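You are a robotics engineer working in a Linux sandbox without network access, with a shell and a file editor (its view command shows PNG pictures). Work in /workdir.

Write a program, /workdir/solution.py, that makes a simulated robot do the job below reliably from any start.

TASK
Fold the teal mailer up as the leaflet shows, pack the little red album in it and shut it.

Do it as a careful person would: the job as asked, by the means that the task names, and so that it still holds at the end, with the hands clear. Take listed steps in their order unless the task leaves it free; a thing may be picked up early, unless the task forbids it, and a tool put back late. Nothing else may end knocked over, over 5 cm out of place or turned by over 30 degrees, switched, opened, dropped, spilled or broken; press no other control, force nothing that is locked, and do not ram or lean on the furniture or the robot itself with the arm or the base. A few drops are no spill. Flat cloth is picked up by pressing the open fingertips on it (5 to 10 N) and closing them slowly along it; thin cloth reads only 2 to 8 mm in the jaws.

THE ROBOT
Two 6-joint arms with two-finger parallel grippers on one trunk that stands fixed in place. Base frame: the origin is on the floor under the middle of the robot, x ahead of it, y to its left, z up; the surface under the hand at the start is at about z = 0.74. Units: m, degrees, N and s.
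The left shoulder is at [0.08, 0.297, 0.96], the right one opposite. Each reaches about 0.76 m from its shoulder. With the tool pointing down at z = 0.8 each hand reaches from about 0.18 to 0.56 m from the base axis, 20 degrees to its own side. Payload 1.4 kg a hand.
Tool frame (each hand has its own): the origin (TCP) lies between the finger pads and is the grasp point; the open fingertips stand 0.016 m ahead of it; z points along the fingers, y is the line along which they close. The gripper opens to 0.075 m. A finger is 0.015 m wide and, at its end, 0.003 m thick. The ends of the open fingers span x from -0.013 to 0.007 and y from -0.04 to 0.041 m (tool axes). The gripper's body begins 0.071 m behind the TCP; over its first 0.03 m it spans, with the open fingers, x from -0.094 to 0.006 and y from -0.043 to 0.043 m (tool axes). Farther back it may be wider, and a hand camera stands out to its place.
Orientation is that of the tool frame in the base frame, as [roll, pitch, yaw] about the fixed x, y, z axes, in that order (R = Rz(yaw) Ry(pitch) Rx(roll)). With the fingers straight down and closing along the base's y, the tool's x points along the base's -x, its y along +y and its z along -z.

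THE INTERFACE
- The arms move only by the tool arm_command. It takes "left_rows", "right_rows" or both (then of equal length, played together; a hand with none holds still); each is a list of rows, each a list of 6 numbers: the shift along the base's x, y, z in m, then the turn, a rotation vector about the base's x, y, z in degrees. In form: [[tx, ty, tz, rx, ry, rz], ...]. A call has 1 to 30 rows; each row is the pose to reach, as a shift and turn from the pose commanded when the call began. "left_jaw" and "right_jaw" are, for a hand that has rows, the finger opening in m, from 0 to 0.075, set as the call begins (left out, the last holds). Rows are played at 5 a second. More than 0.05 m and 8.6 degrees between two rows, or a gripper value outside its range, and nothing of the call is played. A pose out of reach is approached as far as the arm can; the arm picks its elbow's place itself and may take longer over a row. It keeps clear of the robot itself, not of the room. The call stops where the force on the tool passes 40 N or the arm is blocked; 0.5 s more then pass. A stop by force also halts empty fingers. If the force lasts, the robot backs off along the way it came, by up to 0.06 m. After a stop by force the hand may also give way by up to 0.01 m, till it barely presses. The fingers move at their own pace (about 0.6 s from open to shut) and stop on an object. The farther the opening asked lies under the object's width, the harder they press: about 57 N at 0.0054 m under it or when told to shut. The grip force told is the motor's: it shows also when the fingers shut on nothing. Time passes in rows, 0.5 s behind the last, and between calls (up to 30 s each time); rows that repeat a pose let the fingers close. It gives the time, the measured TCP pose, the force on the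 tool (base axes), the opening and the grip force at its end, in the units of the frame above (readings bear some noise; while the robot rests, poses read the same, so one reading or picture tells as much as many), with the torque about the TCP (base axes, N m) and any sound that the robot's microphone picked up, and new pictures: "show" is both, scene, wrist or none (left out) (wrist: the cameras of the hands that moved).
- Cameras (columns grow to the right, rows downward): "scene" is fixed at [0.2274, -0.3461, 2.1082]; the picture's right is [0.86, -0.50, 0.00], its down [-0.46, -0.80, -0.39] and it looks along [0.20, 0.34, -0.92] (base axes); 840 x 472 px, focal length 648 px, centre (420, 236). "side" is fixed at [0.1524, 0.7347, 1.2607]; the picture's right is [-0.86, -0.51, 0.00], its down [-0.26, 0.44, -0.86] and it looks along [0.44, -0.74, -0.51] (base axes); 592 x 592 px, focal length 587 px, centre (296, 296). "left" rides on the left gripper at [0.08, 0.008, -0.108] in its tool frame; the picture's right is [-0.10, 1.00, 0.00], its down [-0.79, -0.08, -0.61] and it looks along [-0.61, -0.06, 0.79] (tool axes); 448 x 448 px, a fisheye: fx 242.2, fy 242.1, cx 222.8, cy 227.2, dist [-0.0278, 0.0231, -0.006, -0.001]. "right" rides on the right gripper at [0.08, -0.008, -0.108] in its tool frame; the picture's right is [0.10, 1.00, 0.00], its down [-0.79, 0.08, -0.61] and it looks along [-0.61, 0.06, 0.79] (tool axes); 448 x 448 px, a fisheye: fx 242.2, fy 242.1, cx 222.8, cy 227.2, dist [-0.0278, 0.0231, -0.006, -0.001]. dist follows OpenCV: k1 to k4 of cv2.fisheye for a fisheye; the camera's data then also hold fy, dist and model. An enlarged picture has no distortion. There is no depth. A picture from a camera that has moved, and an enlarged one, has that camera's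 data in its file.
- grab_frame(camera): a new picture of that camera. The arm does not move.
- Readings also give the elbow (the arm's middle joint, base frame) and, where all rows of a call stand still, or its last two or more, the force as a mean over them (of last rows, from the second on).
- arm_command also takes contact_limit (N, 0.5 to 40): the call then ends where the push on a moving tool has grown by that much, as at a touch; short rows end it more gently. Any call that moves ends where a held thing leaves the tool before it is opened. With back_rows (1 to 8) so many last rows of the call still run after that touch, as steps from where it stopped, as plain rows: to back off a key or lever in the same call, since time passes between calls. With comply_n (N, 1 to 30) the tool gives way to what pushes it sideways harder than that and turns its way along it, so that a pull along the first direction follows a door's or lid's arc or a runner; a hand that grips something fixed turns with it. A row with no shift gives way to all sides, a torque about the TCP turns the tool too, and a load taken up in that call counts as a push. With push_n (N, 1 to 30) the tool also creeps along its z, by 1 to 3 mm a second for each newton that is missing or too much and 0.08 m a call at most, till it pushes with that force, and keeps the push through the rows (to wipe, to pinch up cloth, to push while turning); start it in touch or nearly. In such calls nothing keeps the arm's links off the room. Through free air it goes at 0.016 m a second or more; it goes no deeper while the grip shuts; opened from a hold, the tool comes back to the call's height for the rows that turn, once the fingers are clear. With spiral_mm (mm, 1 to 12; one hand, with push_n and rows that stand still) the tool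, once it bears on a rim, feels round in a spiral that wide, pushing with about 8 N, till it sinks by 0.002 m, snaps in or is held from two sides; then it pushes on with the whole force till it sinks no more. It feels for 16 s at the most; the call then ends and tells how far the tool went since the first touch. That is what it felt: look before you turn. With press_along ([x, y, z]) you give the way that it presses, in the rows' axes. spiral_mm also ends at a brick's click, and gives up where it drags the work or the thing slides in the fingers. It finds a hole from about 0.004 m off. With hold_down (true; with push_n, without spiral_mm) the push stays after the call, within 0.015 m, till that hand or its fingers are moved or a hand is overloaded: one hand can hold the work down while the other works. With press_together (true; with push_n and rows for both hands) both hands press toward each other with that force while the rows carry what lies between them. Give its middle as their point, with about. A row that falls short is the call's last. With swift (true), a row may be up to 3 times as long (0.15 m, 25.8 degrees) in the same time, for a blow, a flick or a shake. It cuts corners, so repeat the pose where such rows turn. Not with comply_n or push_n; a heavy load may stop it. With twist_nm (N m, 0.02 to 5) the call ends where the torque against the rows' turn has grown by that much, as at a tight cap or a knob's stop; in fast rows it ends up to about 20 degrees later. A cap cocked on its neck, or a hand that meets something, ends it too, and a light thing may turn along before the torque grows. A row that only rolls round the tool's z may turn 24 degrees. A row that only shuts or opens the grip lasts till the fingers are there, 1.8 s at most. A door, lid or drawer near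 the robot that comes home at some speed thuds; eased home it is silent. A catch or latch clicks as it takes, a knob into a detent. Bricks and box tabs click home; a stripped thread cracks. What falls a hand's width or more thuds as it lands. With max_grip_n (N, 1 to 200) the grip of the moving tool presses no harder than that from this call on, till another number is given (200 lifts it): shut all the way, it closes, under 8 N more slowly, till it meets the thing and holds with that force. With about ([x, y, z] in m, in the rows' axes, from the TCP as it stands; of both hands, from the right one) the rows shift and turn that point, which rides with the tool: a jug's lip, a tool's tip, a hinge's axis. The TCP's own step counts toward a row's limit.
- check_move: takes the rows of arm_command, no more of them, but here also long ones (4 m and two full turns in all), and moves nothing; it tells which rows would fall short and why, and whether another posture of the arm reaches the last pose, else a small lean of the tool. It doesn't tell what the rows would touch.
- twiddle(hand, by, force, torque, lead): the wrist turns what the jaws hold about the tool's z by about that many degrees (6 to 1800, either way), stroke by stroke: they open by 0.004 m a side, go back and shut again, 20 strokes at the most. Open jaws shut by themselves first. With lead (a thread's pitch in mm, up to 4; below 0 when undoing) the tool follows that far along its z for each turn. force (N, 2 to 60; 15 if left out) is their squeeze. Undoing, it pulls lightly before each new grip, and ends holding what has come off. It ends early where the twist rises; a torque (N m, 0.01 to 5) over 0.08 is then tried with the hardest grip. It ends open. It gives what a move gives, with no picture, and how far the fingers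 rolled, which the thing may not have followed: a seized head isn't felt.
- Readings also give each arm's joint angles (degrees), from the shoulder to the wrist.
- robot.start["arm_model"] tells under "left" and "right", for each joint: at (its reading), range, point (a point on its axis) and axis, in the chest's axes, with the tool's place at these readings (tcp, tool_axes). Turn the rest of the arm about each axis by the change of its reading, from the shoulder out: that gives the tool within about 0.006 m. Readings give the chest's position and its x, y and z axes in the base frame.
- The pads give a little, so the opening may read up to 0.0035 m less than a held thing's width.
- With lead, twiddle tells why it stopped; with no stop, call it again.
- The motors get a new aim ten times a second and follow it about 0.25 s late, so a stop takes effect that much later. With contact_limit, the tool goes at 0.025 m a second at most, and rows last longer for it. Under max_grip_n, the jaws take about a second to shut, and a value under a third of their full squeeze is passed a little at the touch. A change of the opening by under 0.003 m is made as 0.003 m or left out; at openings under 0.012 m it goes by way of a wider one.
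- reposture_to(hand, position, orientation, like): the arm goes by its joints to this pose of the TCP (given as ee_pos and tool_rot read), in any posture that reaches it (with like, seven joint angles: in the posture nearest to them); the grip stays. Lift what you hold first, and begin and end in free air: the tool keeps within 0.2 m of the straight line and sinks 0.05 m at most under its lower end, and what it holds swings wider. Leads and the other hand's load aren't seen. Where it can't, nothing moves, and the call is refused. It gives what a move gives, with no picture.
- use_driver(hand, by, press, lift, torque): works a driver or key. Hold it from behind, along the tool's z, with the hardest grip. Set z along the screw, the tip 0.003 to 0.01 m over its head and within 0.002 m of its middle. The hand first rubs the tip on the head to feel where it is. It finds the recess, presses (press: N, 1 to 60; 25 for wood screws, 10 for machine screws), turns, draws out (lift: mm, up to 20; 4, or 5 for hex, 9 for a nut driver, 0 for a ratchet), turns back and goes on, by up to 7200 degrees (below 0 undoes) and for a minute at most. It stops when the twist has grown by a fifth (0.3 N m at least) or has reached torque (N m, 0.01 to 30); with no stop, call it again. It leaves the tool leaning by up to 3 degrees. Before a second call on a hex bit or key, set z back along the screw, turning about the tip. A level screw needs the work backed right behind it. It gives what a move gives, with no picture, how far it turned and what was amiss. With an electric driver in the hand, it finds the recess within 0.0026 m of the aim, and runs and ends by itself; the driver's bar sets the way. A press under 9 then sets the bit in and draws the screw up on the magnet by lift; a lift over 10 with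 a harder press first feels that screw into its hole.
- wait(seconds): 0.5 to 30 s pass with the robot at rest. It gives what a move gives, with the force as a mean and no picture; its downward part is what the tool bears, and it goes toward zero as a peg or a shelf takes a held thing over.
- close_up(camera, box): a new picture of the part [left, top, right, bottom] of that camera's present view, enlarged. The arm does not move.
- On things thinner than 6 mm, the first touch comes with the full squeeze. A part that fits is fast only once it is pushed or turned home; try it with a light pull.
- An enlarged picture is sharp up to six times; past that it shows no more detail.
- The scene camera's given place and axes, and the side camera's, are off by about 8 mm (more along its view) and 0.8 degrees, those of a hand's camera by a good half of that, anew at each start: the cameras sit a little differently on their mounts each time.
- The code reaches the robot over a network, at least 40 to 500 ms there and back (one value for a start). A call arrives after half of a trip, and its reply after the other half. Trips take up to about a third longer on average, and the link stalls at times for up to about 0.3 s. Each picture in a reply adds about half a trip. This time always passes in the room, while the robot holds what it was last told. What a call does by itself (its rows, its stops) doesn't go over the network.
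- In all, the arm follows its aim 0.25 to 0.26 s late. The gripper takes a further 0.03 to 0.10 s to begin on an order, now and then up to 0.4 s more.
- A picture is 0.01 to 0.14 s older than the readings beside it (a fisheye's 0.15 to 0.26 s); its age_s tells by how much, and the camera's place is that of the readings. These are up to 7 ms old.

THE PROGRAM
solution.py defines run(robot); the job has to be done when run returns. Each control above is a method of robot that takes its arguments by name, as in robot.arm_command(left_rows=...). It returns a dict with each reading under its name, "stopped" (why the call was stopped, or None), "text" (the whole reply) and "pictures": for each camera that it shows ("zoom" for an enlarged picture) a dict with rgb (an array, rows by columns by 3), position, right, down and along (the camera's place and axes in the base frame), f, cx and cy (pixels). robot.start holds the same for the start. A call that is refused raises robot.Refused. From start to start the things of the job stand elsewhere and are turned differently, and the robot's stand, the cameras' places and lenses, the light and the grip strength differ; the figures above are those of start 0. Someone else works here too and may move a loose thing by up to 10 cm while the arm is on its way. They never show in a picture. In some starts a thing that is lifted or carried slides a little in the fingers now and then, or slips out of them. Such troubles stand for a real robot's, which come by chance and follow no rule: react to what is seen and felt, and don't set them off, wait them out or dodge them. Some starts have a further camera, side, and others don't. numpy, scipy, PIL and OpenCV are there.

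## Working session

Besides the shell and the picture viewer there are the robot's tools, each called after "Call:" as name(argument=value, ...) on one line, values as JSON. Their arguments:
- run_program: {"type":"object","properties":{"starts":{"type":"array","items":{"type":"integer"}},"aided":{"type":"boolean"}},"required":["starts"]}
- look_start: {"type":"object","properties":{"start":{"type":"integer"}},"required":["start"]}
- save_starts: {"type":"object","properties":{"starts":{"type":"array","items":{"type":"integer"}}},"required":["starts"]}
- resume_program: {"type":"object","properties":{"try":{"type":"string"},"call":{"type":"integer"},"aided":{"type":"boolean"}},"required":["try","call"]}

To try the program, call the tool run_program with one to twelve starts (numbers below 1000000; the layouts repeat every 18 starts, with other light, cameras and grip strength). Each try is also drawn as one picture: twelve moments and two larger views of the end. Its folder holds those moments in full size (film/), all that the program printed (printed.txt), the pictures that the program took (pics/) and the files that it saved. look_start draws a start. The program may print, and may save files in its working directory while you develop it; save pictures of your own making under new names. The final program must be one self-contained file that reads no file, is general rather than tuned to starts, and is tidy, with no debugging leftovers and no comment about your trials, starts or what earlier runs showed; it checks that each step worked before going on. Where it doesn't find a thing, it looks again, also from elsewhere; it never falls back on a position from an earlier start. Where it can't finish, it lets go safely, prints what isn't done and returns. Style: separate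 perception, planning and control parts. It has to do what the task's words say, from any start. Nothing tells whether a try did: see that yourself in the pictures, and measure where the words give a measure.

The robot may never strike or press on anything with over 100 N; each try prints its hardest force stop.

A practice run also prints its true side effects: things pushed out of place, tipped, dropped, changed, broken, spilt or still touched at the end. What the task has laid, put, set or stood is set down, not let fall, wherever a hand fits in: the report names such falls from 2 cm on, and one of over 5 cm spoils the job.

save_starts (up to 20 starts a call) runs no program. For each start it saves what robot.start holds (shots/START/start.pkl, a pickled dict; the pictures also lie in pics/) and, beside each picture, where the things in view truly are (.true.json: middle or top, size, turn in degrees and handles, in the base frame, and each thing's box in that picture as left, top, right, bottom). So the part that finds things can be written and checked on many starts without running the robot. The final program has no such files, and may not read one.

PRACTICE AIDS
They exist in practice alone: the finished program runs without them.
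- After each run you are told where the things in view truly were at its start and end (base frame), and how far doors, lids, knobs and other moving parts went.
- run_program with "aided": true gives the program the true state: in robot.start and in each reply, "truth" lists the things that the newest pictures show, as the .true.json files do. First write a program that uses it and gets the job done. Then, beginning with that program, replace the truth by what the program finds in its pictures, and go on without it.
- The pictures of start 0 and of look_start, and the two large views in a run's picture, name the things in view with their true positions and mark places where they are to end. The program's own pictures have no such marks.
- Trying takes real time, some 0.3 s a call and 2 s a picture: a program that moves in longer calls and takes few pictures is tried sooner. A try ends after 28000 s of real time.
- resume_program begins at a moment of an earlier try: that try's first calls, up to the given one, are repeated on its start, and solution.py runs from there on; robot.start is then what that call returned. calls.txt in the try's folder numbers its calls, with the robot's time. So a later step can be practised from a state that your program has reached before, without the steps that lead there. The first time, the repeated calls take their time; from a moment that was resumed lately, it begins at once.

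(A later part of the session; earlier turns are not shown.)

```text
truly, at the end (base frame, m): teal mailer middle [0.424, 0.017, 0.741], turned -48.0 degrees; little red album middle [0.429, 0.01, 0.754], turned 43.0 degrees; teal mailer inside top [0.427, 0.019, 0.743], turned -48.0 degrees; teal mailer left back ear middle [0.387, 0.105, 0.766], turned to 89.5 degrees (shut 90.0, open 0.0); teal mailer left wall top middle [0.363, 0.083, 0.794], turned to 91.6 degrees (shut 90.0, open 0.0); teal mailer left outer wall middle [0.361, 0.086, 0.768], turned to 89.5 degrees (shut 90.0, open 0.0); teal mailer left inner wall middle [0.366, 0.081, 0.768], turned to 87.6 degrees (shut 90.0, open 0.0); teal mailer left lid wing middle [0.368, 0.078, 0.773], turned to 88.8 degrees (shut 90.0, open 0.0); teal mailer left front ear middle [0.338, 0.061, 0.767], turned to 89.5 degrees (shut 90.0, open 0.0); teal mailer right front ear middle [0.46, -0.072, 0.767], turned to 89.5 degrees (shut 90.0, open 0.0); teal mailer back wall middle [0.467, 0.056, 0.768], turned to 90.9 degrees (shut 90.0, open 0.0); teal mailer front wall middle [0.38, -0.023, 0.768], turned to 89.6 degrees (shut 90.0, open 0.0); teal mailer lid middle [0.424, 0.017, 0.792], turned to 91.4 degrees (shut 90.0, open 0.0); teal mailer tuck flap middle [0.382, -0.021, 0.767], turned to 88.1 degrees (shut 90.0, open 0.0); teal mailer right wall top middle [0.484, -0.05, 0.794], turned to 93.1 degrees (shut 90.0, open 0.0); teal mailer right outer wall middle [0.487, -0.053, 0.768], turned to 89.5 degrees (shut 90.0, open 0.0)
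truly, parts that move: teal mailer left outer wall turns from 90 (shut) to 0 (open) degrees: -0 at the start, -0 to 90.5 on the way, 89.5 at the end; teal mailer left back ear turns from 90 (shut) to 0 (open) degrees: 0 at the start, -10.1 to 153.6 on the way, 89.5 at the end; teal mailer left wall top turns from 90 (shut) to 0 (open) degrees: 0 at the start, 0 to 94.7 on the way, 91.6 at the end; teal mailer back wall turns from 90 (shut) to 0 (open) degrees: -0 at the start, -0 to 92.3 on the way, 90.9 at the end; teal mailer left front ear turns from 90 (shut) to 0 (open) degrees: -0 at the start, -12.2 to 146.8 on the way, 89.5 at the end; teal mailer left inner wall turns from 90 (shut) to 0 (open) degrees: 0 at the start, -0.8 to 111.3 on the way, 87.6 at the end; teal mailer front wall turns from 90 (shut) to 0 (open) degrees: 0 at the start, 0 to 140.5 on the way, 89.6 at the end; teal mailer left lid wing turns from 90 (shut) to 0 (open) degrees: 0 at the start, -3.2 to 92.9 on the way, 88.8 at the end

start 420: the program ran to its end; ended at 948 s after 601 calls; force stops 0; side effects: none; picture: runs/158_start420/film.png
truly, at the start (base frame, m): teal mailer middle [0.409, 0.111, 0.741], turned -58.0 degrees; little red album middle [0.742, -0.103, 0.751], turned 19.0 degrees; teal mailer inside top [0.413, 0.113, 0.743], turned -58.0 degrees; teal mailer left outer wall middle [0.347, 0.213, 0.741], turned to -0.0 degrees (shut 90.0, open 0.0); teal mailer left wall top middle [0.331, 0.239, 0.741], turned to 0.0 degrees (shut 90.0, open 0.0); teal mailer left front ear middle [0.277, 0.166, 0.741], turned to -0.0 degrees (shut 90.0, open 0.0); teal mailer left inner wall middle [0.316, 0.264, 0.741], turned to 0.0 degrees (shut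 90.0, open 0.0); teal mailer left back ear middle [0.421, 0.254, 0.741], turned to 0.0 degrees (shut 90.0, open 0.0); teal mailer front wall middle [0.337, 0.066, 0.741], turned to 0.0 degrees (shut 90.0, open 0.0); teal mailer back wall middle [0.482, 0.156, 0.741], turned to -0.0 degrees (shut 90.0, open 0.0); teal mailer left lid wing middle [0.502, 0.287, 0.741], turned to 0.0 degrees (shut 90.0, open 0.0); teal mailer lid middle [0.554, 0.199, 0.741], turned to -0.0 degrees (shut 90.0, open 0.0); teal mailer right outer wall middle [0.472, 0.009, 0.741], turned to -0.0 degrees (shut 90.0, open 0.0); teal mailer right front ear middle [0.398, -0.032, 0.741], turned to -0.0 degrees (shut 90.0, open 0.0); teal mailer right back ear middle [0.542, 0.056, 0.741], turned to 0.0 degrees (shut 90.0, open 0.0); teal mailer right wall top middle [0.488, -0.017, 0.741], turned to 0.0 degrees (shut 90.0, open 0.0)
truly, at the end (base frame, m): teal mailer middle [0.37, 0.028, 0.741], turned -89.0 degrees; little red album middle [0.742, -0.103, 0.751], turned 19.0 degrees; teal mailer inside top [0.374, 0.028, 0.743], turned -89.0 degrees; teal mailer left lid wing middle [0.429, 0.13, 0.853], turned to 0.9 degrees (shut 90.0, open 0.0); teal mailer right inner wall middle [0.372, -0.144, 0.769], turned to 1.2 degrees (shut 90.0, open 0.0); teal mailer left wall top middle [0.369, 0.118, 0.795], turned to 83.9 degrees (shut 90.0, open 0.0); teal mailer left front ear middle [0.335, 0.117, 0.768], turned to 89.5 degrees (shut 90.0, open 0.0); teal mailer left outer wall middle [0.369, 0.121, 0.768], turned to 89.5 degrees (shut 90.0, open 0.0); teal mailer left inner wall middle [0.369, 0.114, 0.769], turned to 95.3 degrees (shut 90.0, open 0.0); teal mailer left back ear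 middle [0.402, 0.118, 0.767], turned to 89.5 degrees (shut 90.0, open 0.0); teal mailer right wall top middle [0.372, -0.121, 0.75], turned to 31.7 degrees (shut 90.0, open 0.0); teal mailer right front ear middle [0.337, -0.069, 0.768], turned to 76.2 degrees (shut 90.0, open 0.0); teal mailer right outer wall middle [0.371, -0.092, 0.745], turned to 7.0 degrees (shut 90.0, open 0.0); teal mailer right lid wing middle [0.432, -0.073, 0.853], turned to 0.4 degrees (shut 90.0, open 0.0); teal mailer right back ear middle [0.405, -0.066, 0.767], turned to 80.6 degrees (shut 90.0, open 0.0); teal mailer front wall middle [0.31, 0.027, 0.768], turned to 88.1 degrees (shut 90.0, open 0.0)
truly, parts that move: teal mailer left outer wall turns from 90 (shut) to 0 (open) degrees: -0 at the start, -0 to 90.5 on the way, 89.5 at the end; teal mailer left wall top turns from 90 (shut) to 0 (open) degrees: 0 at the start, 0 to 89.3 on the way, 83.9 at the end; teal mailer left front ear turns from 90 (shut) to 0 (open) degrees: -0 at the start, -2.7 to 144.8 on the way, 89.5 at the end; teal mailer left inner wall turns from 90 (shut) to 0 (open) degrees: 0 at the start, -2.9 to 114.7 on the way, 95.3 at the end; teal mailer left back ear turns from 90 (shut) to 0 (open) degrees: 0 at the start, -11.4 to 162.8 on the way, 89.5 at the end; teal mailer front wall turns from 90 (shut) to 0 (open) degrees: 0 at the start, 0 to 131.3 on the way, 88.1 at the end; teal mailer back wall turns from 90 (shut) to 0 (open) degrees: -0 at the start, -0.1 to 94.3 on the way, 88.8 at the end; teal mailer left lid wing turns from 90 (shut) to 0 (open) degrees: 0 at the start, -6.5 to 2.5 on the way, 0.9 at the end
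Trying again, because the left back ear did not stay in
Trying again, because the left back ear did not stay in
Trying again, because the finger did not get under the side flap
Trying again, because the finger did not get under the side flap
Trying again, because the right wall sprang open
Trying again, because the finger did not get under the side flap
Not done, because the finger did not get under the side flap: fold the right side; pack the album; fold the lid's wings in; tuck the lid in

start 421: the program ran to its end; ended at 923 s after 616 calls; force stops 0; side effects: none; picture: runs/158_start421/film.png
truly, at the start (base frame, m): teal mailer middle [0.348, 0.14, 0.741], turned -110.0 degrees; little red album middle [0.427, -0.145, 0.751], turned -20.0 degrees; teal mailer inside top [0.352, 0.139, 0.743], turned -110.0 degrees; teal mailer left front ear middle [0.309, 0.278, 0.741], turned to -0.0 degrees (shut 90.0, open 0.0); teal mailer left outer wall middle [0.39, 0.253, 0.741], turned to -0.0 degrees (shut 90.0, open 0.0); teal mailer front wall middle [0.268, 0.17, 0.741], turned to 0.0 degrees (shut 90.0, open 0.0); teal mailer left wall top middle [0.4, 0.281, 0.741], turned to 0.0 degrees (shut 90.0, open 0.0); teal mailer left inner wall middle [0.41, 0.309, 0.741], turned to 0.0 degrees (shut 90.0, open 0.0); teal mailer left back ear middle [0.467, 0.22, 0.741], turned to 0.0 degrees (shut 90.0, open 0.0); teal mailer back wall middle [0.429, 0.111, 0.741], turned to -0.0 degrees (shut 90.0, open 0.0); teal mailer right front ear middle [0.23, 0.06, 0.741], turned to -0.0 degrees (shut 90.0, open 0.0); teal mailer right outer wall middle [0.307, 0.028, 0.741], turned to -0.0 degrees (shut 90.0, open 0.0); teal mailer left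 lid wing middle [0.544, 0.177, 0.741], turned to 0.0 degrees (shut 90.0, open 0.0); teal mailer right wall top middle [0.297, 0.0, 0.741], turned to 0.0 degrees (shut 90.0, open 0.0); teal mailer right back ear middle [0.388, 0.003, 0.741], turned to 0.0 degrees (shut 90.0, open 0.0); teal mailer lid middle [0.508, 0.082, 0.741], turned to -0.0 degrees (shut 90.0, open 0.0)
truly, at the end (base frame, m): teal mailer middle [0.415, 0.009, 0.741], turned -53.0 degrees; little red album middle [0.418, 0.004, 0.754], turned 38.0 degrees; teal mailer inside top [0.418, 0.011, 0.743], turned -53.0 degrees; teal mailer left wall top middle [0.361, 0.081, 0.794], turned to 92.1 degrees (shut 90.0, open 0.0); teal mailer left back ear middle [0.387, 0.101, 0.766], turned to 89.5 degrees (shut 90.0, open 0.0); teal mailer left outer wall middle [0.359, 0.084, 0.768], turned to 89.5 degrees (shut 90.0, open 0.0); teal mailer left inner wall middle [0.363, 0.078, 0.768], turned to 87.2 degrees (shut 90.0, open 0.0); teal mailer left lid wing middle [0.366, 0.075, 0.773], turned to 88.8 degrees (shut 90.0, open 0.0); teal mailer left front ear middle [0.334, 0.061, 0.767], turned to 89.5 degrees (shut 90.0, open 0.0); teal mailer front wall middle [0.368, -0.027, 0.768], turned to 89.6 degrees (shut 90.0, open 0.0); teal mailer right wall top middle [0.469, -0.063, 0.794], turned to 92.5 degrees (shut 90.0, open 0.0); teal mailer tuck flap middle [0.37, -0.025, 0.767], turned to 88.0 degrees (shut 90.0, open 0.0); teal mailer back wall middle [0.462, 0.044, 0.768], turned to 90.9 degrees (shut 90.0, open 0.0); teal mailer right outer wall middle [0.471, -0.066, 0.768], turned to 89.5 degrees (shut 90.0, open 0.0); teal mailer lid middle [0.416, 0.009, 0.792], turned to 91.4 degrees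 (shut 90.0, open 0.0); teal mailer right lid wing middle [0.465, -0.057, 0.773], turned to 88.8 degrees (shut 90.0, open 0.0)
truly, parts that move: teal mailer left front ear turns from 90 (shut) to 0 (open) degrees: -0 at the start, -12.7 to 145.7 on the way, 89.5 at the end; teal mailer left outer wall turns from 90 (shut) to 0 (open) degrees: -0 at the start, -0.1 to 90.5 on the way, 89.5 at the end; teal mailer front wall turns from 90 (shut) to 0 (open) degrees: 0 at the start, 0 to 140.7 on the way, 89.6 at the end; teal mailer left wall top turns from 90 (shut) to 0 (open) degrees: 0 at the start, 0 to 98.4 on the way, 92.1 at the end; teal mailer left inner wall turns from 90 (shut) to 0 (open) degrees: 0 at the start, -1.7 to 111.2 on the way, 87.2 at the end; teal mailer left back ear turns from 90 (shut) to 0 (open) degrees: 0 at the start, -10.9 to 154.6 on the way, 89.5 at the end; teal mailer back wall turns from 90 (shut) to 0 (open) degrees: -0 at the start, -0 to 92.3 on the way, 90.9 at the end; teal mailer right front ear turns from 90 (shut) to 0 (open) degrees: -0 at the start, -12.7 to 140 on the way, 89.5 at the end

start 422: the program ran to its end; ended at 1038 s after 604 calls; force stops 0; side effects: none; picture: runs/158_start422/film.png
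truly, at the start (base frame, m): teal mailer middle [0.469, 0.113, 0.741], turned -73.0 degrees; little red album middle [0.653, -0.064, 0.751], turned -2.0 degrees; teal mailer inside top [0.473, 0.114, 0.743], turned -73.0 degrees; teal mailer left front ear middle [0.355, 0.2, 0.741], turned to -0.0 degrees (shut 90.0, open 0.0); teal mailer front wall middle [0.388, 0.088, 0.741], turned to 0.0 degrees (shut 90.0, open 0.0); teal mailer left outer wall middle [0.434, 0.228, 0.741], turned to -0.0 degrees (shut 90.0, open 0.0); teal mailer left wall top middle [0.426, 0.257, 0.741], turned to 0.0 degrees (shut 90.0, open 0.0); teal mailer left inner wall middle [0.417, 0.285, 0.741], turned to 0.0 degrees (shut 90.0, open 0.0); teal mailer left back ear middle [0.516, 0.248, 0.741], turned to 0.0 degrees (shut 90.0, open 0.0); teal mailer right front ear middle [0.422, -0.022, 0.741], turned to -0.0 degrees (shut 90.0, open 0.0); teal mailer back wall middle [0.551, 0.138, 0.741], turned to -0.0 degrees (shut 90.0, open 0.0); teal mailer right outer wall middle [0.504, -0.002, 0.741], turned to -0.0 degrees (shut 90.0, open 0.0); teal mailer right wall top middle [0.512, -0.03, 0.741], turned to 0.0 degrees (shut 90.0, open 0.0); teal mailer left lid wing middle [0.604, 0.26, 0.741], turned to 0.0 degrees (shut 90.0, open 0.0)
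truly, at the end (base frame, m): teal mailer middle [0.416, 0.019, 0.741], turned -50.0 degrees; little red album middle [0.421, 0.009, 0.754], turned 42.0 degrees; teal mailer inside top [0.419, 0.021, 0.743], turned -50.0 degrees; teal mailer left wall top middle [0.358, 0.087, 0.794], turned to 91.9 degrees (shut 90.0, open 0.0); teal mailer left back ear middle [0.383, 0.109, 0.766], turned to 89.5 degrees (shut 90.0, open 0.0); teal mailer left outer wall middle [0.356, 0.09, 0.768], turned to 89.5 degrees (shut 90.0, open 0.0); teal mailer left inner wall middle [0.36, 0.085, 0.768], turned to 87.4 degrees (shut 90.0, open 0.0); teal mailer left lid wing middle [0.363, 0.082, 0.773], turned to 88.8 degrees (shut 90.0, open 0.0); teal mailer left front ear middle [0.333, 0.066, 0.767], turned to 89.5 degrees (shut 90.0, open 0.0); teal mailer right front ear middle [0.449, -0.072, 0.767], turned to 89.5 degrees (shut 90.0, open 0.0); teal mailer front wall middle [0.371, -0.02, 0.768], turned to 89.6 degrees (shut 90.0, open 0.0); teal mailer back wall middle [0.461, 0.057, 0.768], turned to 90.9 degrees (shut 90.0, open 0.0); teal mailer tuck flap middle [0.373, -0.018, 0.767], turned to 88.0 degrees (shut 90.0, open 0.0); teal mailer right wall top middle [0.475, -0.05, 0.794], turned to 93.1 degrees (shut 90.0, open 0.0); teal mailer lid middle [0.417, 0.019, 0.792], turned to 91.4 degrees (shut 90.0, open 0.0); teal mailer right outer wall middle [0.477, -0.053, 0.768], turned to 89.5 degrees (shut 90.0, open 0.0)
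truly, parts that move: teal mailer left front ear turns from 90 (shut) to 0 (open) degrees: -0 at the start, -11.8 to 146.1 on the way, 89.5 at the end; teal mailer front wall turns from 90 (shut) to 0 (open) degrees: 0 at the start, 0 to 140.3 on the way, 89.6 at the end; teal mailer left outer wall turns from 90 (shut) to 0 (open) degrees: -0 at the start, -0.1 to 90.5 on the way, 89.5 at the end; teal mailer left wall top turns from 90 (shut) to 0 (open) degrees: 0 at the start, 0 to 94.4 on the way, 91.9 at the end; teal mailer left inner wall turns from 90 (shut) to 0 (open) degrees: 0 at the start, -1.4 to 111.5 on the way, 87.4 at the end; teal mailer left back ear turns from 90 (shut) to 0 (open) degrees: 0 at the start, -9.3 to 153.3 on the way, 89.5 at the end; teal mailer right front ear turns from 90 (shut) to 0 (open) degrees: -0 at the start, -11.8 to 138.8 on the way, 89.5 at the end; teal mailer back wall turns from 90 (shut) to 0 (open) degrees: -0 at the start, -0 to 92.3 on the way, 90.9 at the end

start 423: the program ran to its end; ended at 1051 s after 633 calls; force stops 0; side effects: none; picture: runs/158_start423/film.png
truly, at the start (base frame, m): teal mailer middle [0.33, 0.177, 0.741], turned -89.0 degrees; little red album middle [0.377, -0.146, 0.751], turned 106.0 degrees; teal mailer inside top [0.334, 0.177, 0.743], turned -89.0 degrees; teal mailer right inner wall middle [0.334, -0.003, 0.741], turned to 0.0 degrees (shut 90.0, open 0.0); teal mailer right front ear middle [0.249, 0.059, 0.741], turned to -0.0 degrees (shut 90.0, open 0.0); teal mailer right wall top middle [0.333, 0.027, 0.741], turned to 0.0 degrees (shut 90.0, open 0.0); teal mailer right outer wall middle [0.333, 0.057, 0.741], turned to -0.0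 degrees (shut 90.0, open 0.0); teal mailer left outer wall middle [0.328, 0.297, 0.741], turned to -0.0 degrees (shut 90.0, open 0.0); teal mailer right back ear middle [0.417, 0.063, 0.741], turned to 0.0 degrees (shut 90.0, open 0.0); teal mailer front wall middle [0.245, 0.175, 0.741], turned to 0.0 degrees (shut 90.0, open 0.0); teal mailer left wall top middle [0.327, 0.326, 0.741], turned to 0.0 degrees (shut 90.0, open 0.0); teal mailer left front ear middle [0.244, 0.291, 0.741], turned to -0.0 degrees (shut 90.0, open 0.0); teal mailer back wall middle [0.416, 0.178, 0.741], turned to -0.0 degrees (shut 90.0, open 0.0); teal mailer left back ear middle [0.412, 0.294, 0.741], turned to 0.0 degrees (shut 90.0, open 0.0); teal mailer left inner wall middle [0.326, 0.356, 0.741], turned to 0.0 degrees (shut 90.0, open 0.0); teal mailer left lid wing middle [0.499, 0.281, 0.741], turned to 0.0 degrees (shut 90.0, open 0.0)
truly, at the end (base frame, m): teal mailer middle [0.407, 0.019, 0.741], turned -46.0 degrees; little red album middle [0.415, 0.015, 0.754], turned -137.0 degrees; teal mailer inside top [0.41, 0.022, 0.743], turned -46.0 degrees; teal mailer left back ear middle [0.368, 0.107, 0.766], turned to 89.5 degrees (shut 90.0, open 0.0); teal mailer left wall top middle [0.345, 0.084, 0.794], turned to 92.0 degrees (shut 90.0, open 0.0); teal mailer left outer wall middle [0.342, 0.087, 0.768], turned to 89.5 degrees (shut 90.0, open 0.0); teal mailer left inner wall middle [0.347, 0.082, 0.768], turned to 87.3 degrees (shut 90.0, open 0.0); teal mailer left lid wing middle [0.35, 0.079, 0.773], turned to 88.8 degrees (shut 90.0, open 0.0); teal mailer left front ear middle [0.321, 0.061, 0.767], turned to 89.5 degrees (shut 90.0, open 0.0); teal mailer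 right front ear middle [0.445, -0.069, 0.767], turned to 89.5 degrees (shut 90.0, open 0.0); teal mailer back wall middle [0.449, 0.06, 0.768], turned to 90.8 degrees (shut 90.0, open 0.0); teal mailer front wall middle [0.364, -0.022, 0.768], turned to 89.6 degrees (shut 90.0, open 0.0); teal mailer tuck flap middle [0.366, -0.02, 0.767], turned to 88.0 degrees (shut 90.0, open 0.0); teal mailer lid middle [0.408, 0.02, 0.792], turned to 91.5 degrees (shut 90.0, open 0.0); teal mailer right wall top middle [0.469, -0.046, 0.794], turned to 92.2 degrees (shut 90.0, open 0.0); teal mailer right outer wall middle [0.472, -0.049, 0.768], turned to 89.5 degrees (shut 90.0, open 0.0)
truly, parts that move: teal mailer right inner wall turns from 90 (shut) to 0 (open) degrees: 0 at the start, 0 to 110.9 on the way, 87 at the end; teal mailer right front ear turns from 90 (shut) to 0 (open) degrees: -0 at the start, -12.3 to 137 on the way, 89.5 at the end; teal mailer right wall top turns from 90 (shut) to 0 (open) degrees: 0 at the start, -0.5 to 99.5 on the way, 92.2 at the end; teal mailer right outer wall turns from 90 (shut) to 0 (open) degrees: -0 at the start, -0.8 to 90.5 on the way, 89.5 at the end; teal mailer left outer wall turns from 90 (shut) to 0 (open) degrees: -0 at the start, -0.1 to 90.5 on the way, 89.5 at the end; teal mailer right back ear turns from 90 (shut) to 0 (open) degrees: 0 at the start, -0.9 to 140.6 on the way, 89.5 at the end; teal mailer front wall turns from 90 (shut) to 0 (open) degrees: 0 at the start, 0 to 140.5 on the way, 89.6 at the end; teal mailer left wall top turns from 90 (shut) to 0 (open) degrees: 0 at the start, 0 to 94.8 on the way, 92 at the end

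start 424: the program ran to its end; ended at 1394 s after 798 calls; force stops 0; side effects: none; picture: runs/158_start424/film.png
truly, at the start (base frame, m): teal mailer middle [0.318, 0.116, 0.741], turned -26.0 degrees; little red album middle [0.571, -0.074, 0.751], turned 17.0 degrees; teal mailer inside top [0.32, 0.12, 0.743], turned -26.0 degrees; teal mailer left lid wing middle [0.304, 0.314, 0.741], turned to 0.0 degrees (shut 90.0, open 0.0); teal mailer lid middle [0.394, 0.268, 0.741], turned to -0.0 degrees (shut 90.0, open 0.0); teal mailer back wall middle [0.356, 0.193, 0.741], turned to -0.0 degrees (shut 90.0, open 0.0); teal mailer tuck flap middle [0.429, 0.34, 0.741], turned to -0.0 degrees (shut 90.0, open 0.0); teal mailer left back ear middle [0.252, 0.243, 0.741], turned to 0.0 degrees (shut 90.0, open 0.0); teal mailer right lid wing middle [0.485, 0.224, 0.741], turned to 0.0 degrees (shut 90.0, open 0.0); teal mailer left outer wall middle [0.211, 0.17, 0.741], turned to -0.0 degrees (shut 90.0, open 0.0); teal mailer right back ear middle [0.459, 0.14, 0.741], turned to 0.0 degrees (shut 90.0, open 0.0); teal mailer left wall top middle [0.184, 0.183, 0.741], turned to 0.0 degrees (shut 90.0, open 0.0); teal mailer left inner wall middle [0.158, 0.196, 0.741], turned to 0.0 degrees (shut 90.0, open 0.0); teal mailer right outer wall middle [0.426, 0.063, 0.741], turned to -0.0 degrees (shut 90.0, open 0.0); teal mailer front wall middle [0.28, 0.04, 0.741], turned to 0.0 degrees (shut 90.0, open 0.0); teal mailer left front ear middle [0.177, 0.092, 0.741], turned to -0.0 degrees (shut 90.0, open 0.0)
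truly, at the end (base frame, m): teal mailer middle [0.403, 0.007, 0.741], turned -52.0 degrees; little red album middle [0.411, 0.007, 0.754], turned 38.0 degrees; teal mailer inside top [0.407, 0.01, 0.743], turned -52.0 degrees; teal mailer left wall top middle [0.348, 0.078, 0.795], turned to 87.8 degrees (shut 90.0, open 0.0); teal mailer left lid wing middle [0.351, 0.072, 0.811], turned to 87.6 degrees (shut 90.0, open 0.0); teal mailer left back ear middle [0.374, 0.098, 0.766], turned to 89.5 degrees (shut 90.0, open 0.0); teal mailer left outer wall middle [0.346, 0.081, 0.768], turned to 89.5 degrees (shut 90.0, open 0.0); teal mailer left inner wall middle [0.35, 0.075, 0.769], turned to 91.4 degrees (shut 90.0, open 0.0); teal mailer left front ear middle [0.322, 0.058, 0.767], turned to 89.5 degrees (shut 90.0, open 0.0); teal mailer tuck flap middle [0.36, -0.027, 0.872], turned to -1.5 degrees (shut 90.0, open 0.0); teal mailer right front ear middle [0.433, -0.084, 0.767], turned to 89.5 degrees (shut 90.0, open 0.0); teal mailer right lid wing middle [0.453, -0.059, 0.811], turned to 87.6 degrees (shut 90.0, open 0.0); teal mailer right wall top middle [0.459, -0.064, 0.794], turned to 92.8 degrees (shut 90.0, open 0.0); teal mailer front wall middle [0.357, -0.029, 0.768], turned to 90.3 degrees (shut 90.0, open 0.0); teal mailer lid middle [0.412, 0.014, 0.827], turned to 55.4 degrees (shut 90.0, open 0.0); teal mailer right outer wall middle [0.461, -0.066, 0.768], turned to 89.5 degrees (shut 90.0, open 0.0)
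truly, parts that move: teal mailer left lid wing turns from 90 (shut) to 0 (open) degrees: 0 at the start, -2.6 to 95.5 on the way, 87.6 at the end; teal mailer lid turns from 90 (shut) to 0 (open) degrees: -0 at the start, -0.5 to 86.9 on the way, 55.4 at the end; teal mailer back wall turns from 90 (shut) to 0 (open) degrees: -0 at the start, -0 to 92.3 on the way, 90.7 at the end; teal mailer tuck flap turns from 90 (shut) to 0 (open) degrees: -0 at the start, -15.8 to 62.6 on the way, -1.5 at the end; teal mailer left back ear turns from 90 (shut) to 0 (open) degrees: 0 at the start, -9.6 to 157.5 on the way, 89.5 at the end; teal mailer right lid wing turns from 90 (shut) to 0 (open) degrees: 0 at the start, -1.3 to 95.2 on the way, 87.6 at the end; teal mailer left outer wall turns from 90 (shut) to 0 (open) degrees: -0 at the start, -0 to 90.5 on the way, 89.5 at the end; teal mailer right back ear turns from 90 (shut) to 0 (open) degrees: 0 at the start, -1 to 133.2 on the way, 89.5 at the end
Trying again, because the tuck flap did not stay folded
Trying again, because the tuck flap did not go in behind the front wall
Trying again, because the tuck flap did not go in behind the front wall
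Trying again, because the tuck flap did not go in behind the front wall
Not done, because the tuck flap did not go in behind the front wall: tuck the lid in

start 425: the program ran to its end; ended at 945 s after 641 calls; force stops 0; side effects: none; picture: runs/158_start425/film.png
truly, at the start (base frame, m): teal mailer middle [0.435, 0.196, 0.741], turned -66.0 degrees; little red album middle [0.438, -0.213, 0.751], turned -110.0 degrees; teal mailer inside top [0.439, 0.197, 0.743], turned -66.0 degrees; teal mailer left front ear middle [0.311, 0.266, 0.741], turned to -0.0 degrees (shut 90.0, open 0.0); teal mailer left outer wall middle [0.386, 0.305, 0.741], turned to -0.0 degrees (shut 90.0, open 0.0); teal mailer left wall top middle [0.374, 0.332, 0.741], turned to 0.0 degrees (shut 90.0, open 0.0); teal mailer left inner wall middle [0.361, 0.359, 0.741], turned to 0.0 degrees (shut 90.0, open 0.0); teal mailer left back ear middle [0.464, 0.336, 0.741], turned to 0.0 degrees (shut 90.0, open 0.0); teal mailer front wall middle [0.358, 0.161, 0.741], turned to 0.0 degrees (shut 90.0, open 0.0); teal mailer right front ear middle [0.407, 0.055, 0.741], turned to -0.0 degrees (shut 90.0, open 0.0); teal mailer back wall middle [0.513, 0.231, 0.741], turned to -0.0 degrees (shut 90.0, open 0.0); teal mailer right inner wall middle [0.509, 0.033, 0.741], turned to 0.0 degrees (shut 90.0, open 0.0); teal mailer left lid wing middle [0.549, 0.359, 0.741], turned to 0.0 degrees (shut 90.0, open 0.0); teal mailer right wall top middle [0.497, 0.059, 0.741], turned to 0.0 degrees (shut 90.0, open 0.0); teal mailer right outer wall middle [0.485, 0.086, 0.741], turned to -0.0 degrees (shut 90.0, open 0.0); teal mailer lid middle [0.59, 0.266,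 0.741], turned to -0.0 degrees (shut 90.0, open 0.0)
truly, at the end (base frame, m): teal mailer middle [0.453, 0.032, 0.741], turned -50.0 degrees; little red album middle [0.463, 0.029, 0.754], turned 39.0 degrees; teal mailer inside top [0.456, 0.034, 0.743], turned -50.0 degrees; teal mailer left wall top middle [0.395, 0.101, 0.795], turned to 85.7 degrees (shut 90.0, open 0.0); teal mailer left back ear middle [0.42, 0.122, 0.766], turned to 89.5 degrees (shut 90.0, open 0.0); teal mailer left outer wall middle [0.393, 0.104, 0.768], turned to 89.5 degrees (shut 90.0, open 0.0); teal mailer left inner wall middle [0.398, 0.098, 0.769], turned to 93.5 degrees (shut 90.0, open 0.0); teal mailer left lid wing middle [0.4, 0.095, 0.773], turned to 88.8 degrees (shut 90.0, open 0.0); teal mailer left front ear middle [0.37, 0.08, 0.767], turned to 89.5 degrees (shut 90.0, open 0.0); teal mailer back wall middle [0.498, 0.069, 0.768], turned to 90.9 degrees (shut 90.0, open 0.0); teal mailer lid middle [0.454, 0.032, 0.792], turned to 91.4 degrees (shut 90.0, open 0.0); teal mailer right front ear middle [0.485, -0.059, 0.767], turned to 89.5 degrees (shut 90.0, open 0.0); teal mailer front wall middle [0.408, -0.006, 0.768], turned to 89.5 degrees (shut 90.0, open 0.0)
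truly, parts that move: teal mailer left front ear turns from 90 (shut) to 0 (open) degrees: -0 at the start, -12.3 to 136.9 on the way, 89.5 at the end; teal mailer left outer wall turns from 90 (shut) to 0 (open) degrees: -0 at the start, -0.1 to 90.5 on the way, 89.5 at the end; teal mailer left wall top turns from 90 (shut) to 0 (open) degrees: 0 at the start, 0 to 89.5 on the way, 85.7 at the end; teal mailer left inner wall turns from 90 (shut) to 0 (open) degrees: 0 at the start, -1.3 to 111.1 on the way, 93.5 at the end; teal mailer left back ear turns from 90 (shut) to 0 (open) degrees: 0 at the start, -8.7 to 156.6 on the way, 89.5 at the end; teal mailer front wall turns from 90 (shut) to 0 (open) degrees: 0 at the start, 0 to 140.5 on the way, 89.5 at the end; teal mailer right front ear turns from 90 (shut) to 0 (open) degrees: -0 at the start, -12.3 to 136.3 on the way, 89.5 at the end; teal mailer back wall turns from 90 (shut) to 0 (open) degrees: -0 at the start, -0 to 140.2 on the way, 90.9 at the end
Trying again, because the finger lost the tuck flap's edge
```

View /workdir/runs/158_start420/film.png

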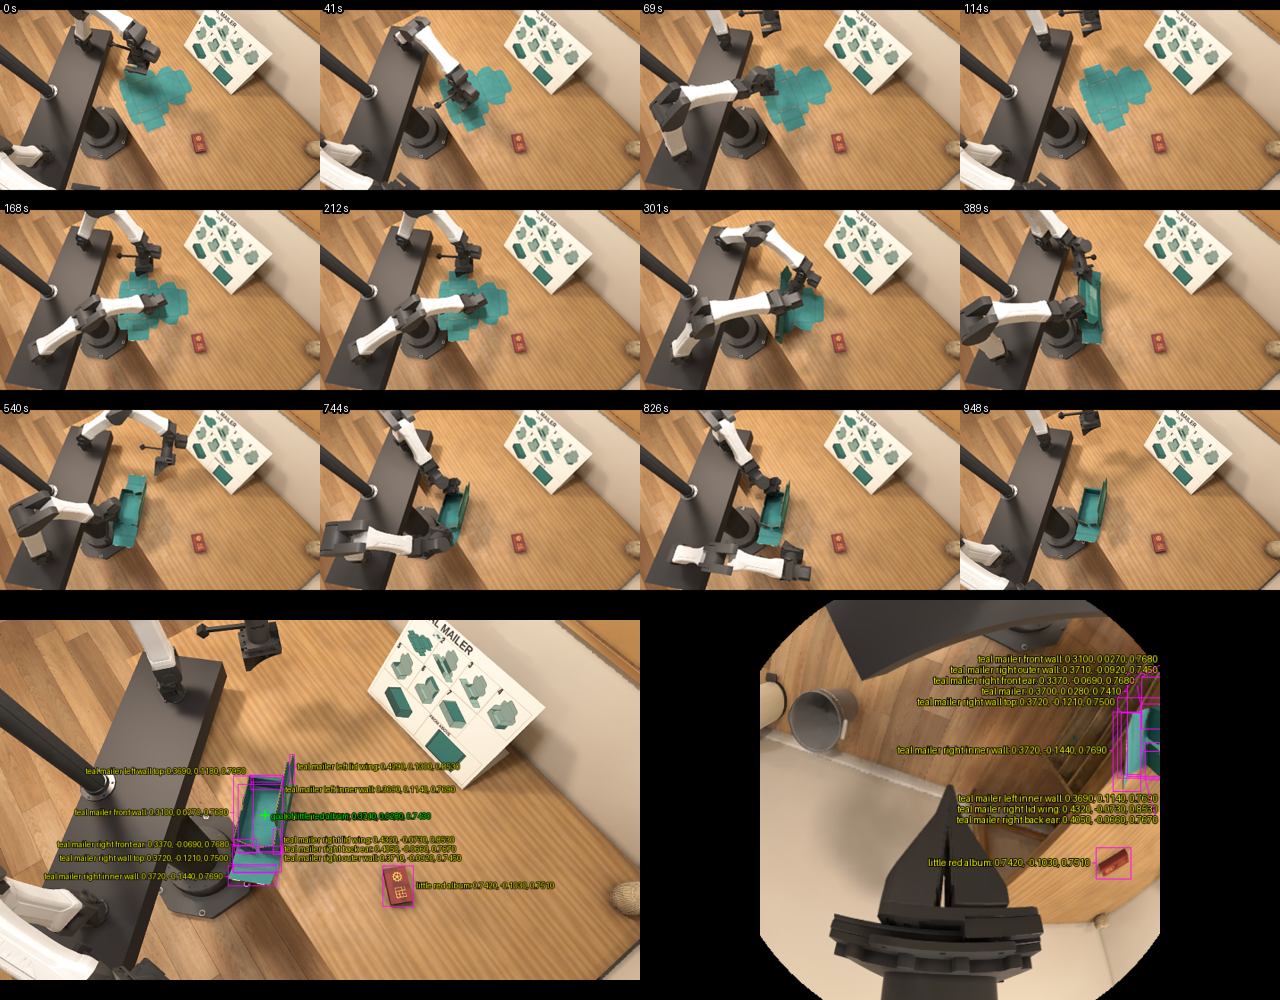

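```bash
cd /workdir; cp solution.py /tmp/solution_158.py; ls runs/158_start420 | head; ls runs/158_start420/pics | wc -l; sed -n 75,200p runs/158_start420/calls.txt | cut -c1-160 | head -30; cat dev/mont.py
```

```text
calls.txt
film
film.png
pics
printed.txt
solution.py
572
75 134.3 s arm_command
76 136.9 s arm_command
77 140.3 s arm_command
78 143.7 s arm_command
79 143.7 s close_up
80 143.8 s close_up
81 144.3 s close_up
82 144.4 s close_up
83 144.9 s close_up
84 148.4 s arm_command
85 149.6 s arm_command
86 149.7 s close_up
87 149.8 s close_up
88 149.9 s grab_frame
89 150.0 s grab_frame
90 156.2 s arm_command
91 159.4 s arm_command
92 159.6 s close_up
93 159.7 s close_up
94 159.8 s grab_frame
95 159.9 s grab_frame
96 161.3 s arm_command
97 162.4 s arm_command
98 163.6 s arm_command
99 164.8 s arm_command
100 166.7 s arm_command
101 168.3 s arm_command
102 173.7 s arm_command
103 178.8 s arm_command
104 181.8 s arm_command
#!/usr/bin/env python3
"""mont.py RUN pattern cols size [slice]"""
import sys,glob,cv2,numpy as np,os
run=sorted(glob.glob(f'/workdir/runs/{sys.argv[1]}*'))[-1] if sys.argv[1]!='last' else sorted(glob.glob('/workdir/runs/*'))[-1]
fs=sorted(glob.glob(f'{run}/{sys.argv[2]}')); cols=int(sys.argv[3]); S=int(sys.argv[4])
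if len(sys.argv)>5:
    a=sys.argv[5]
    fs=[fs[int(i)] for i in a.split(',')] if ':' not in a else eval(f'fs[{a}]')
ims=[]
for f in fs:
    im=cv2.imread(f);H,W=im.shape[:2]
    if W>H: im=im[:,(W-H)//2:(W+H)//2]
    im=cv2.resize(im,(S,S),interpolation=cv2.INTER_AREA)
    for c,t in (((0,0,0),3),((255,255,255),1)): cv2.putText(im,os.path.basename(f)[:-4],(3,14),0,0.45,c,t)
    ims.append(im)
while len(ims)%cols: ims.append(np.zeros((S,S,3),np.uint8))
if os.path.exists('/tmp/a.png'): os.remove('/tmp/a.png')
cv2.imwrite('/tmp/a.png',np.vstack([np.hstack(ims[i:i+cols]) for i in range(0,len(ims),cols)])); print(run,len(fs))
```

```bash
cd /workdir; cp /tmp/stub.py solution.py; cat solution.py; cat dev/f.py dev/o.sh
```

```text
import sys; sys.path.insert(0,'/workdir/dev')
from harness import *
def run(robot): stages(robot)
#!/usr/bin/env python3
"""f.py [run] : one line per start with setbacks, shortfalls and end state"""
import sys,glob,re,os
a=sys.argv[1:]; run=a[0] if a and a[0]!='-' else sorted(os.listdir('/workdir/runs'))[-1][:3]
for d in sorted(glob.glob(f'/workdir/runs/{run}_*'),key=lambda d:int(d.split('start')[-1])):
    L=open(d+'/notes.txt').read().split('\n'); n=0; out=[]
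    for l in L:
        if m:=re.search(r'\[(\d+)\]|at call (\d+)|! (\d+)',l): n=int(m[1] or m[2] or m[3])
        if l.startswith(('SETBACK','GAVE')) or 'Error' in l: out.append(f'   {n} '+l.replace('SETBACK ','').split(';')[0][:130])
        elif '   !' in l and 'heard: click' not in l and not ('held thing' in l and 'astride' in ''.join(L[L.index(l)-2:L.index(l)+3])): out.append(f'   {n} ! '+re.sub(r'out of reach, approached as far as the arm can|the arm |\(the readings.*','',l.split("[",1)[1][1:]).split(';')[0][:110])
    looks=[l for l in L if '] look' in l]; done=[l.split()[1] for l in L if l.startswith('===')]
    print('##',d.split('_')[-1],done[-1] if done else '',n,looks[-1].split('|')[1][:110] if looks else ''); print(*out,sep='\n',end='\n' if out else '')
#!/bin/bash
# o.sh RUN: short view of the shutting steps (env F: from which step)
for d in /workdir/runs/$1*; do echo $d; awk "/=== ${F:-}/{f=1} f" $d/notes.txt | sed -E 's/ (f|b)=(8[6-9]|9[0-9])(\([-+][0-9]+\))?//g; s/ (lw|rw)=8[5-9](\([-+][0-9]+\))?//g; s/ (lt|li|rt|ri)=[0-9]+(\([-+][0-9]+\))?//g; s/\] look \[[^]]*\] -?[0-9]+/] look/; s/ dxy=\[[^]]*\] dyaw=-?[0-9]+//; s/ w=[0-9.]+//; s/ +/ /g; s/peek [a-z]+://; s/\[[0-9]+\] //' | awk '/^ (astride|flap|wedge|open|press) r/{r=$0; sub(/ F=.*/,"",r); next} /^ stop l/{l=$0; sub(/ e=.*/,"",l); next} /^ want/{next} {print r l $0; r="";l=""}' | cut -c1-${W:-130} | head -${N:-60}; done
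```

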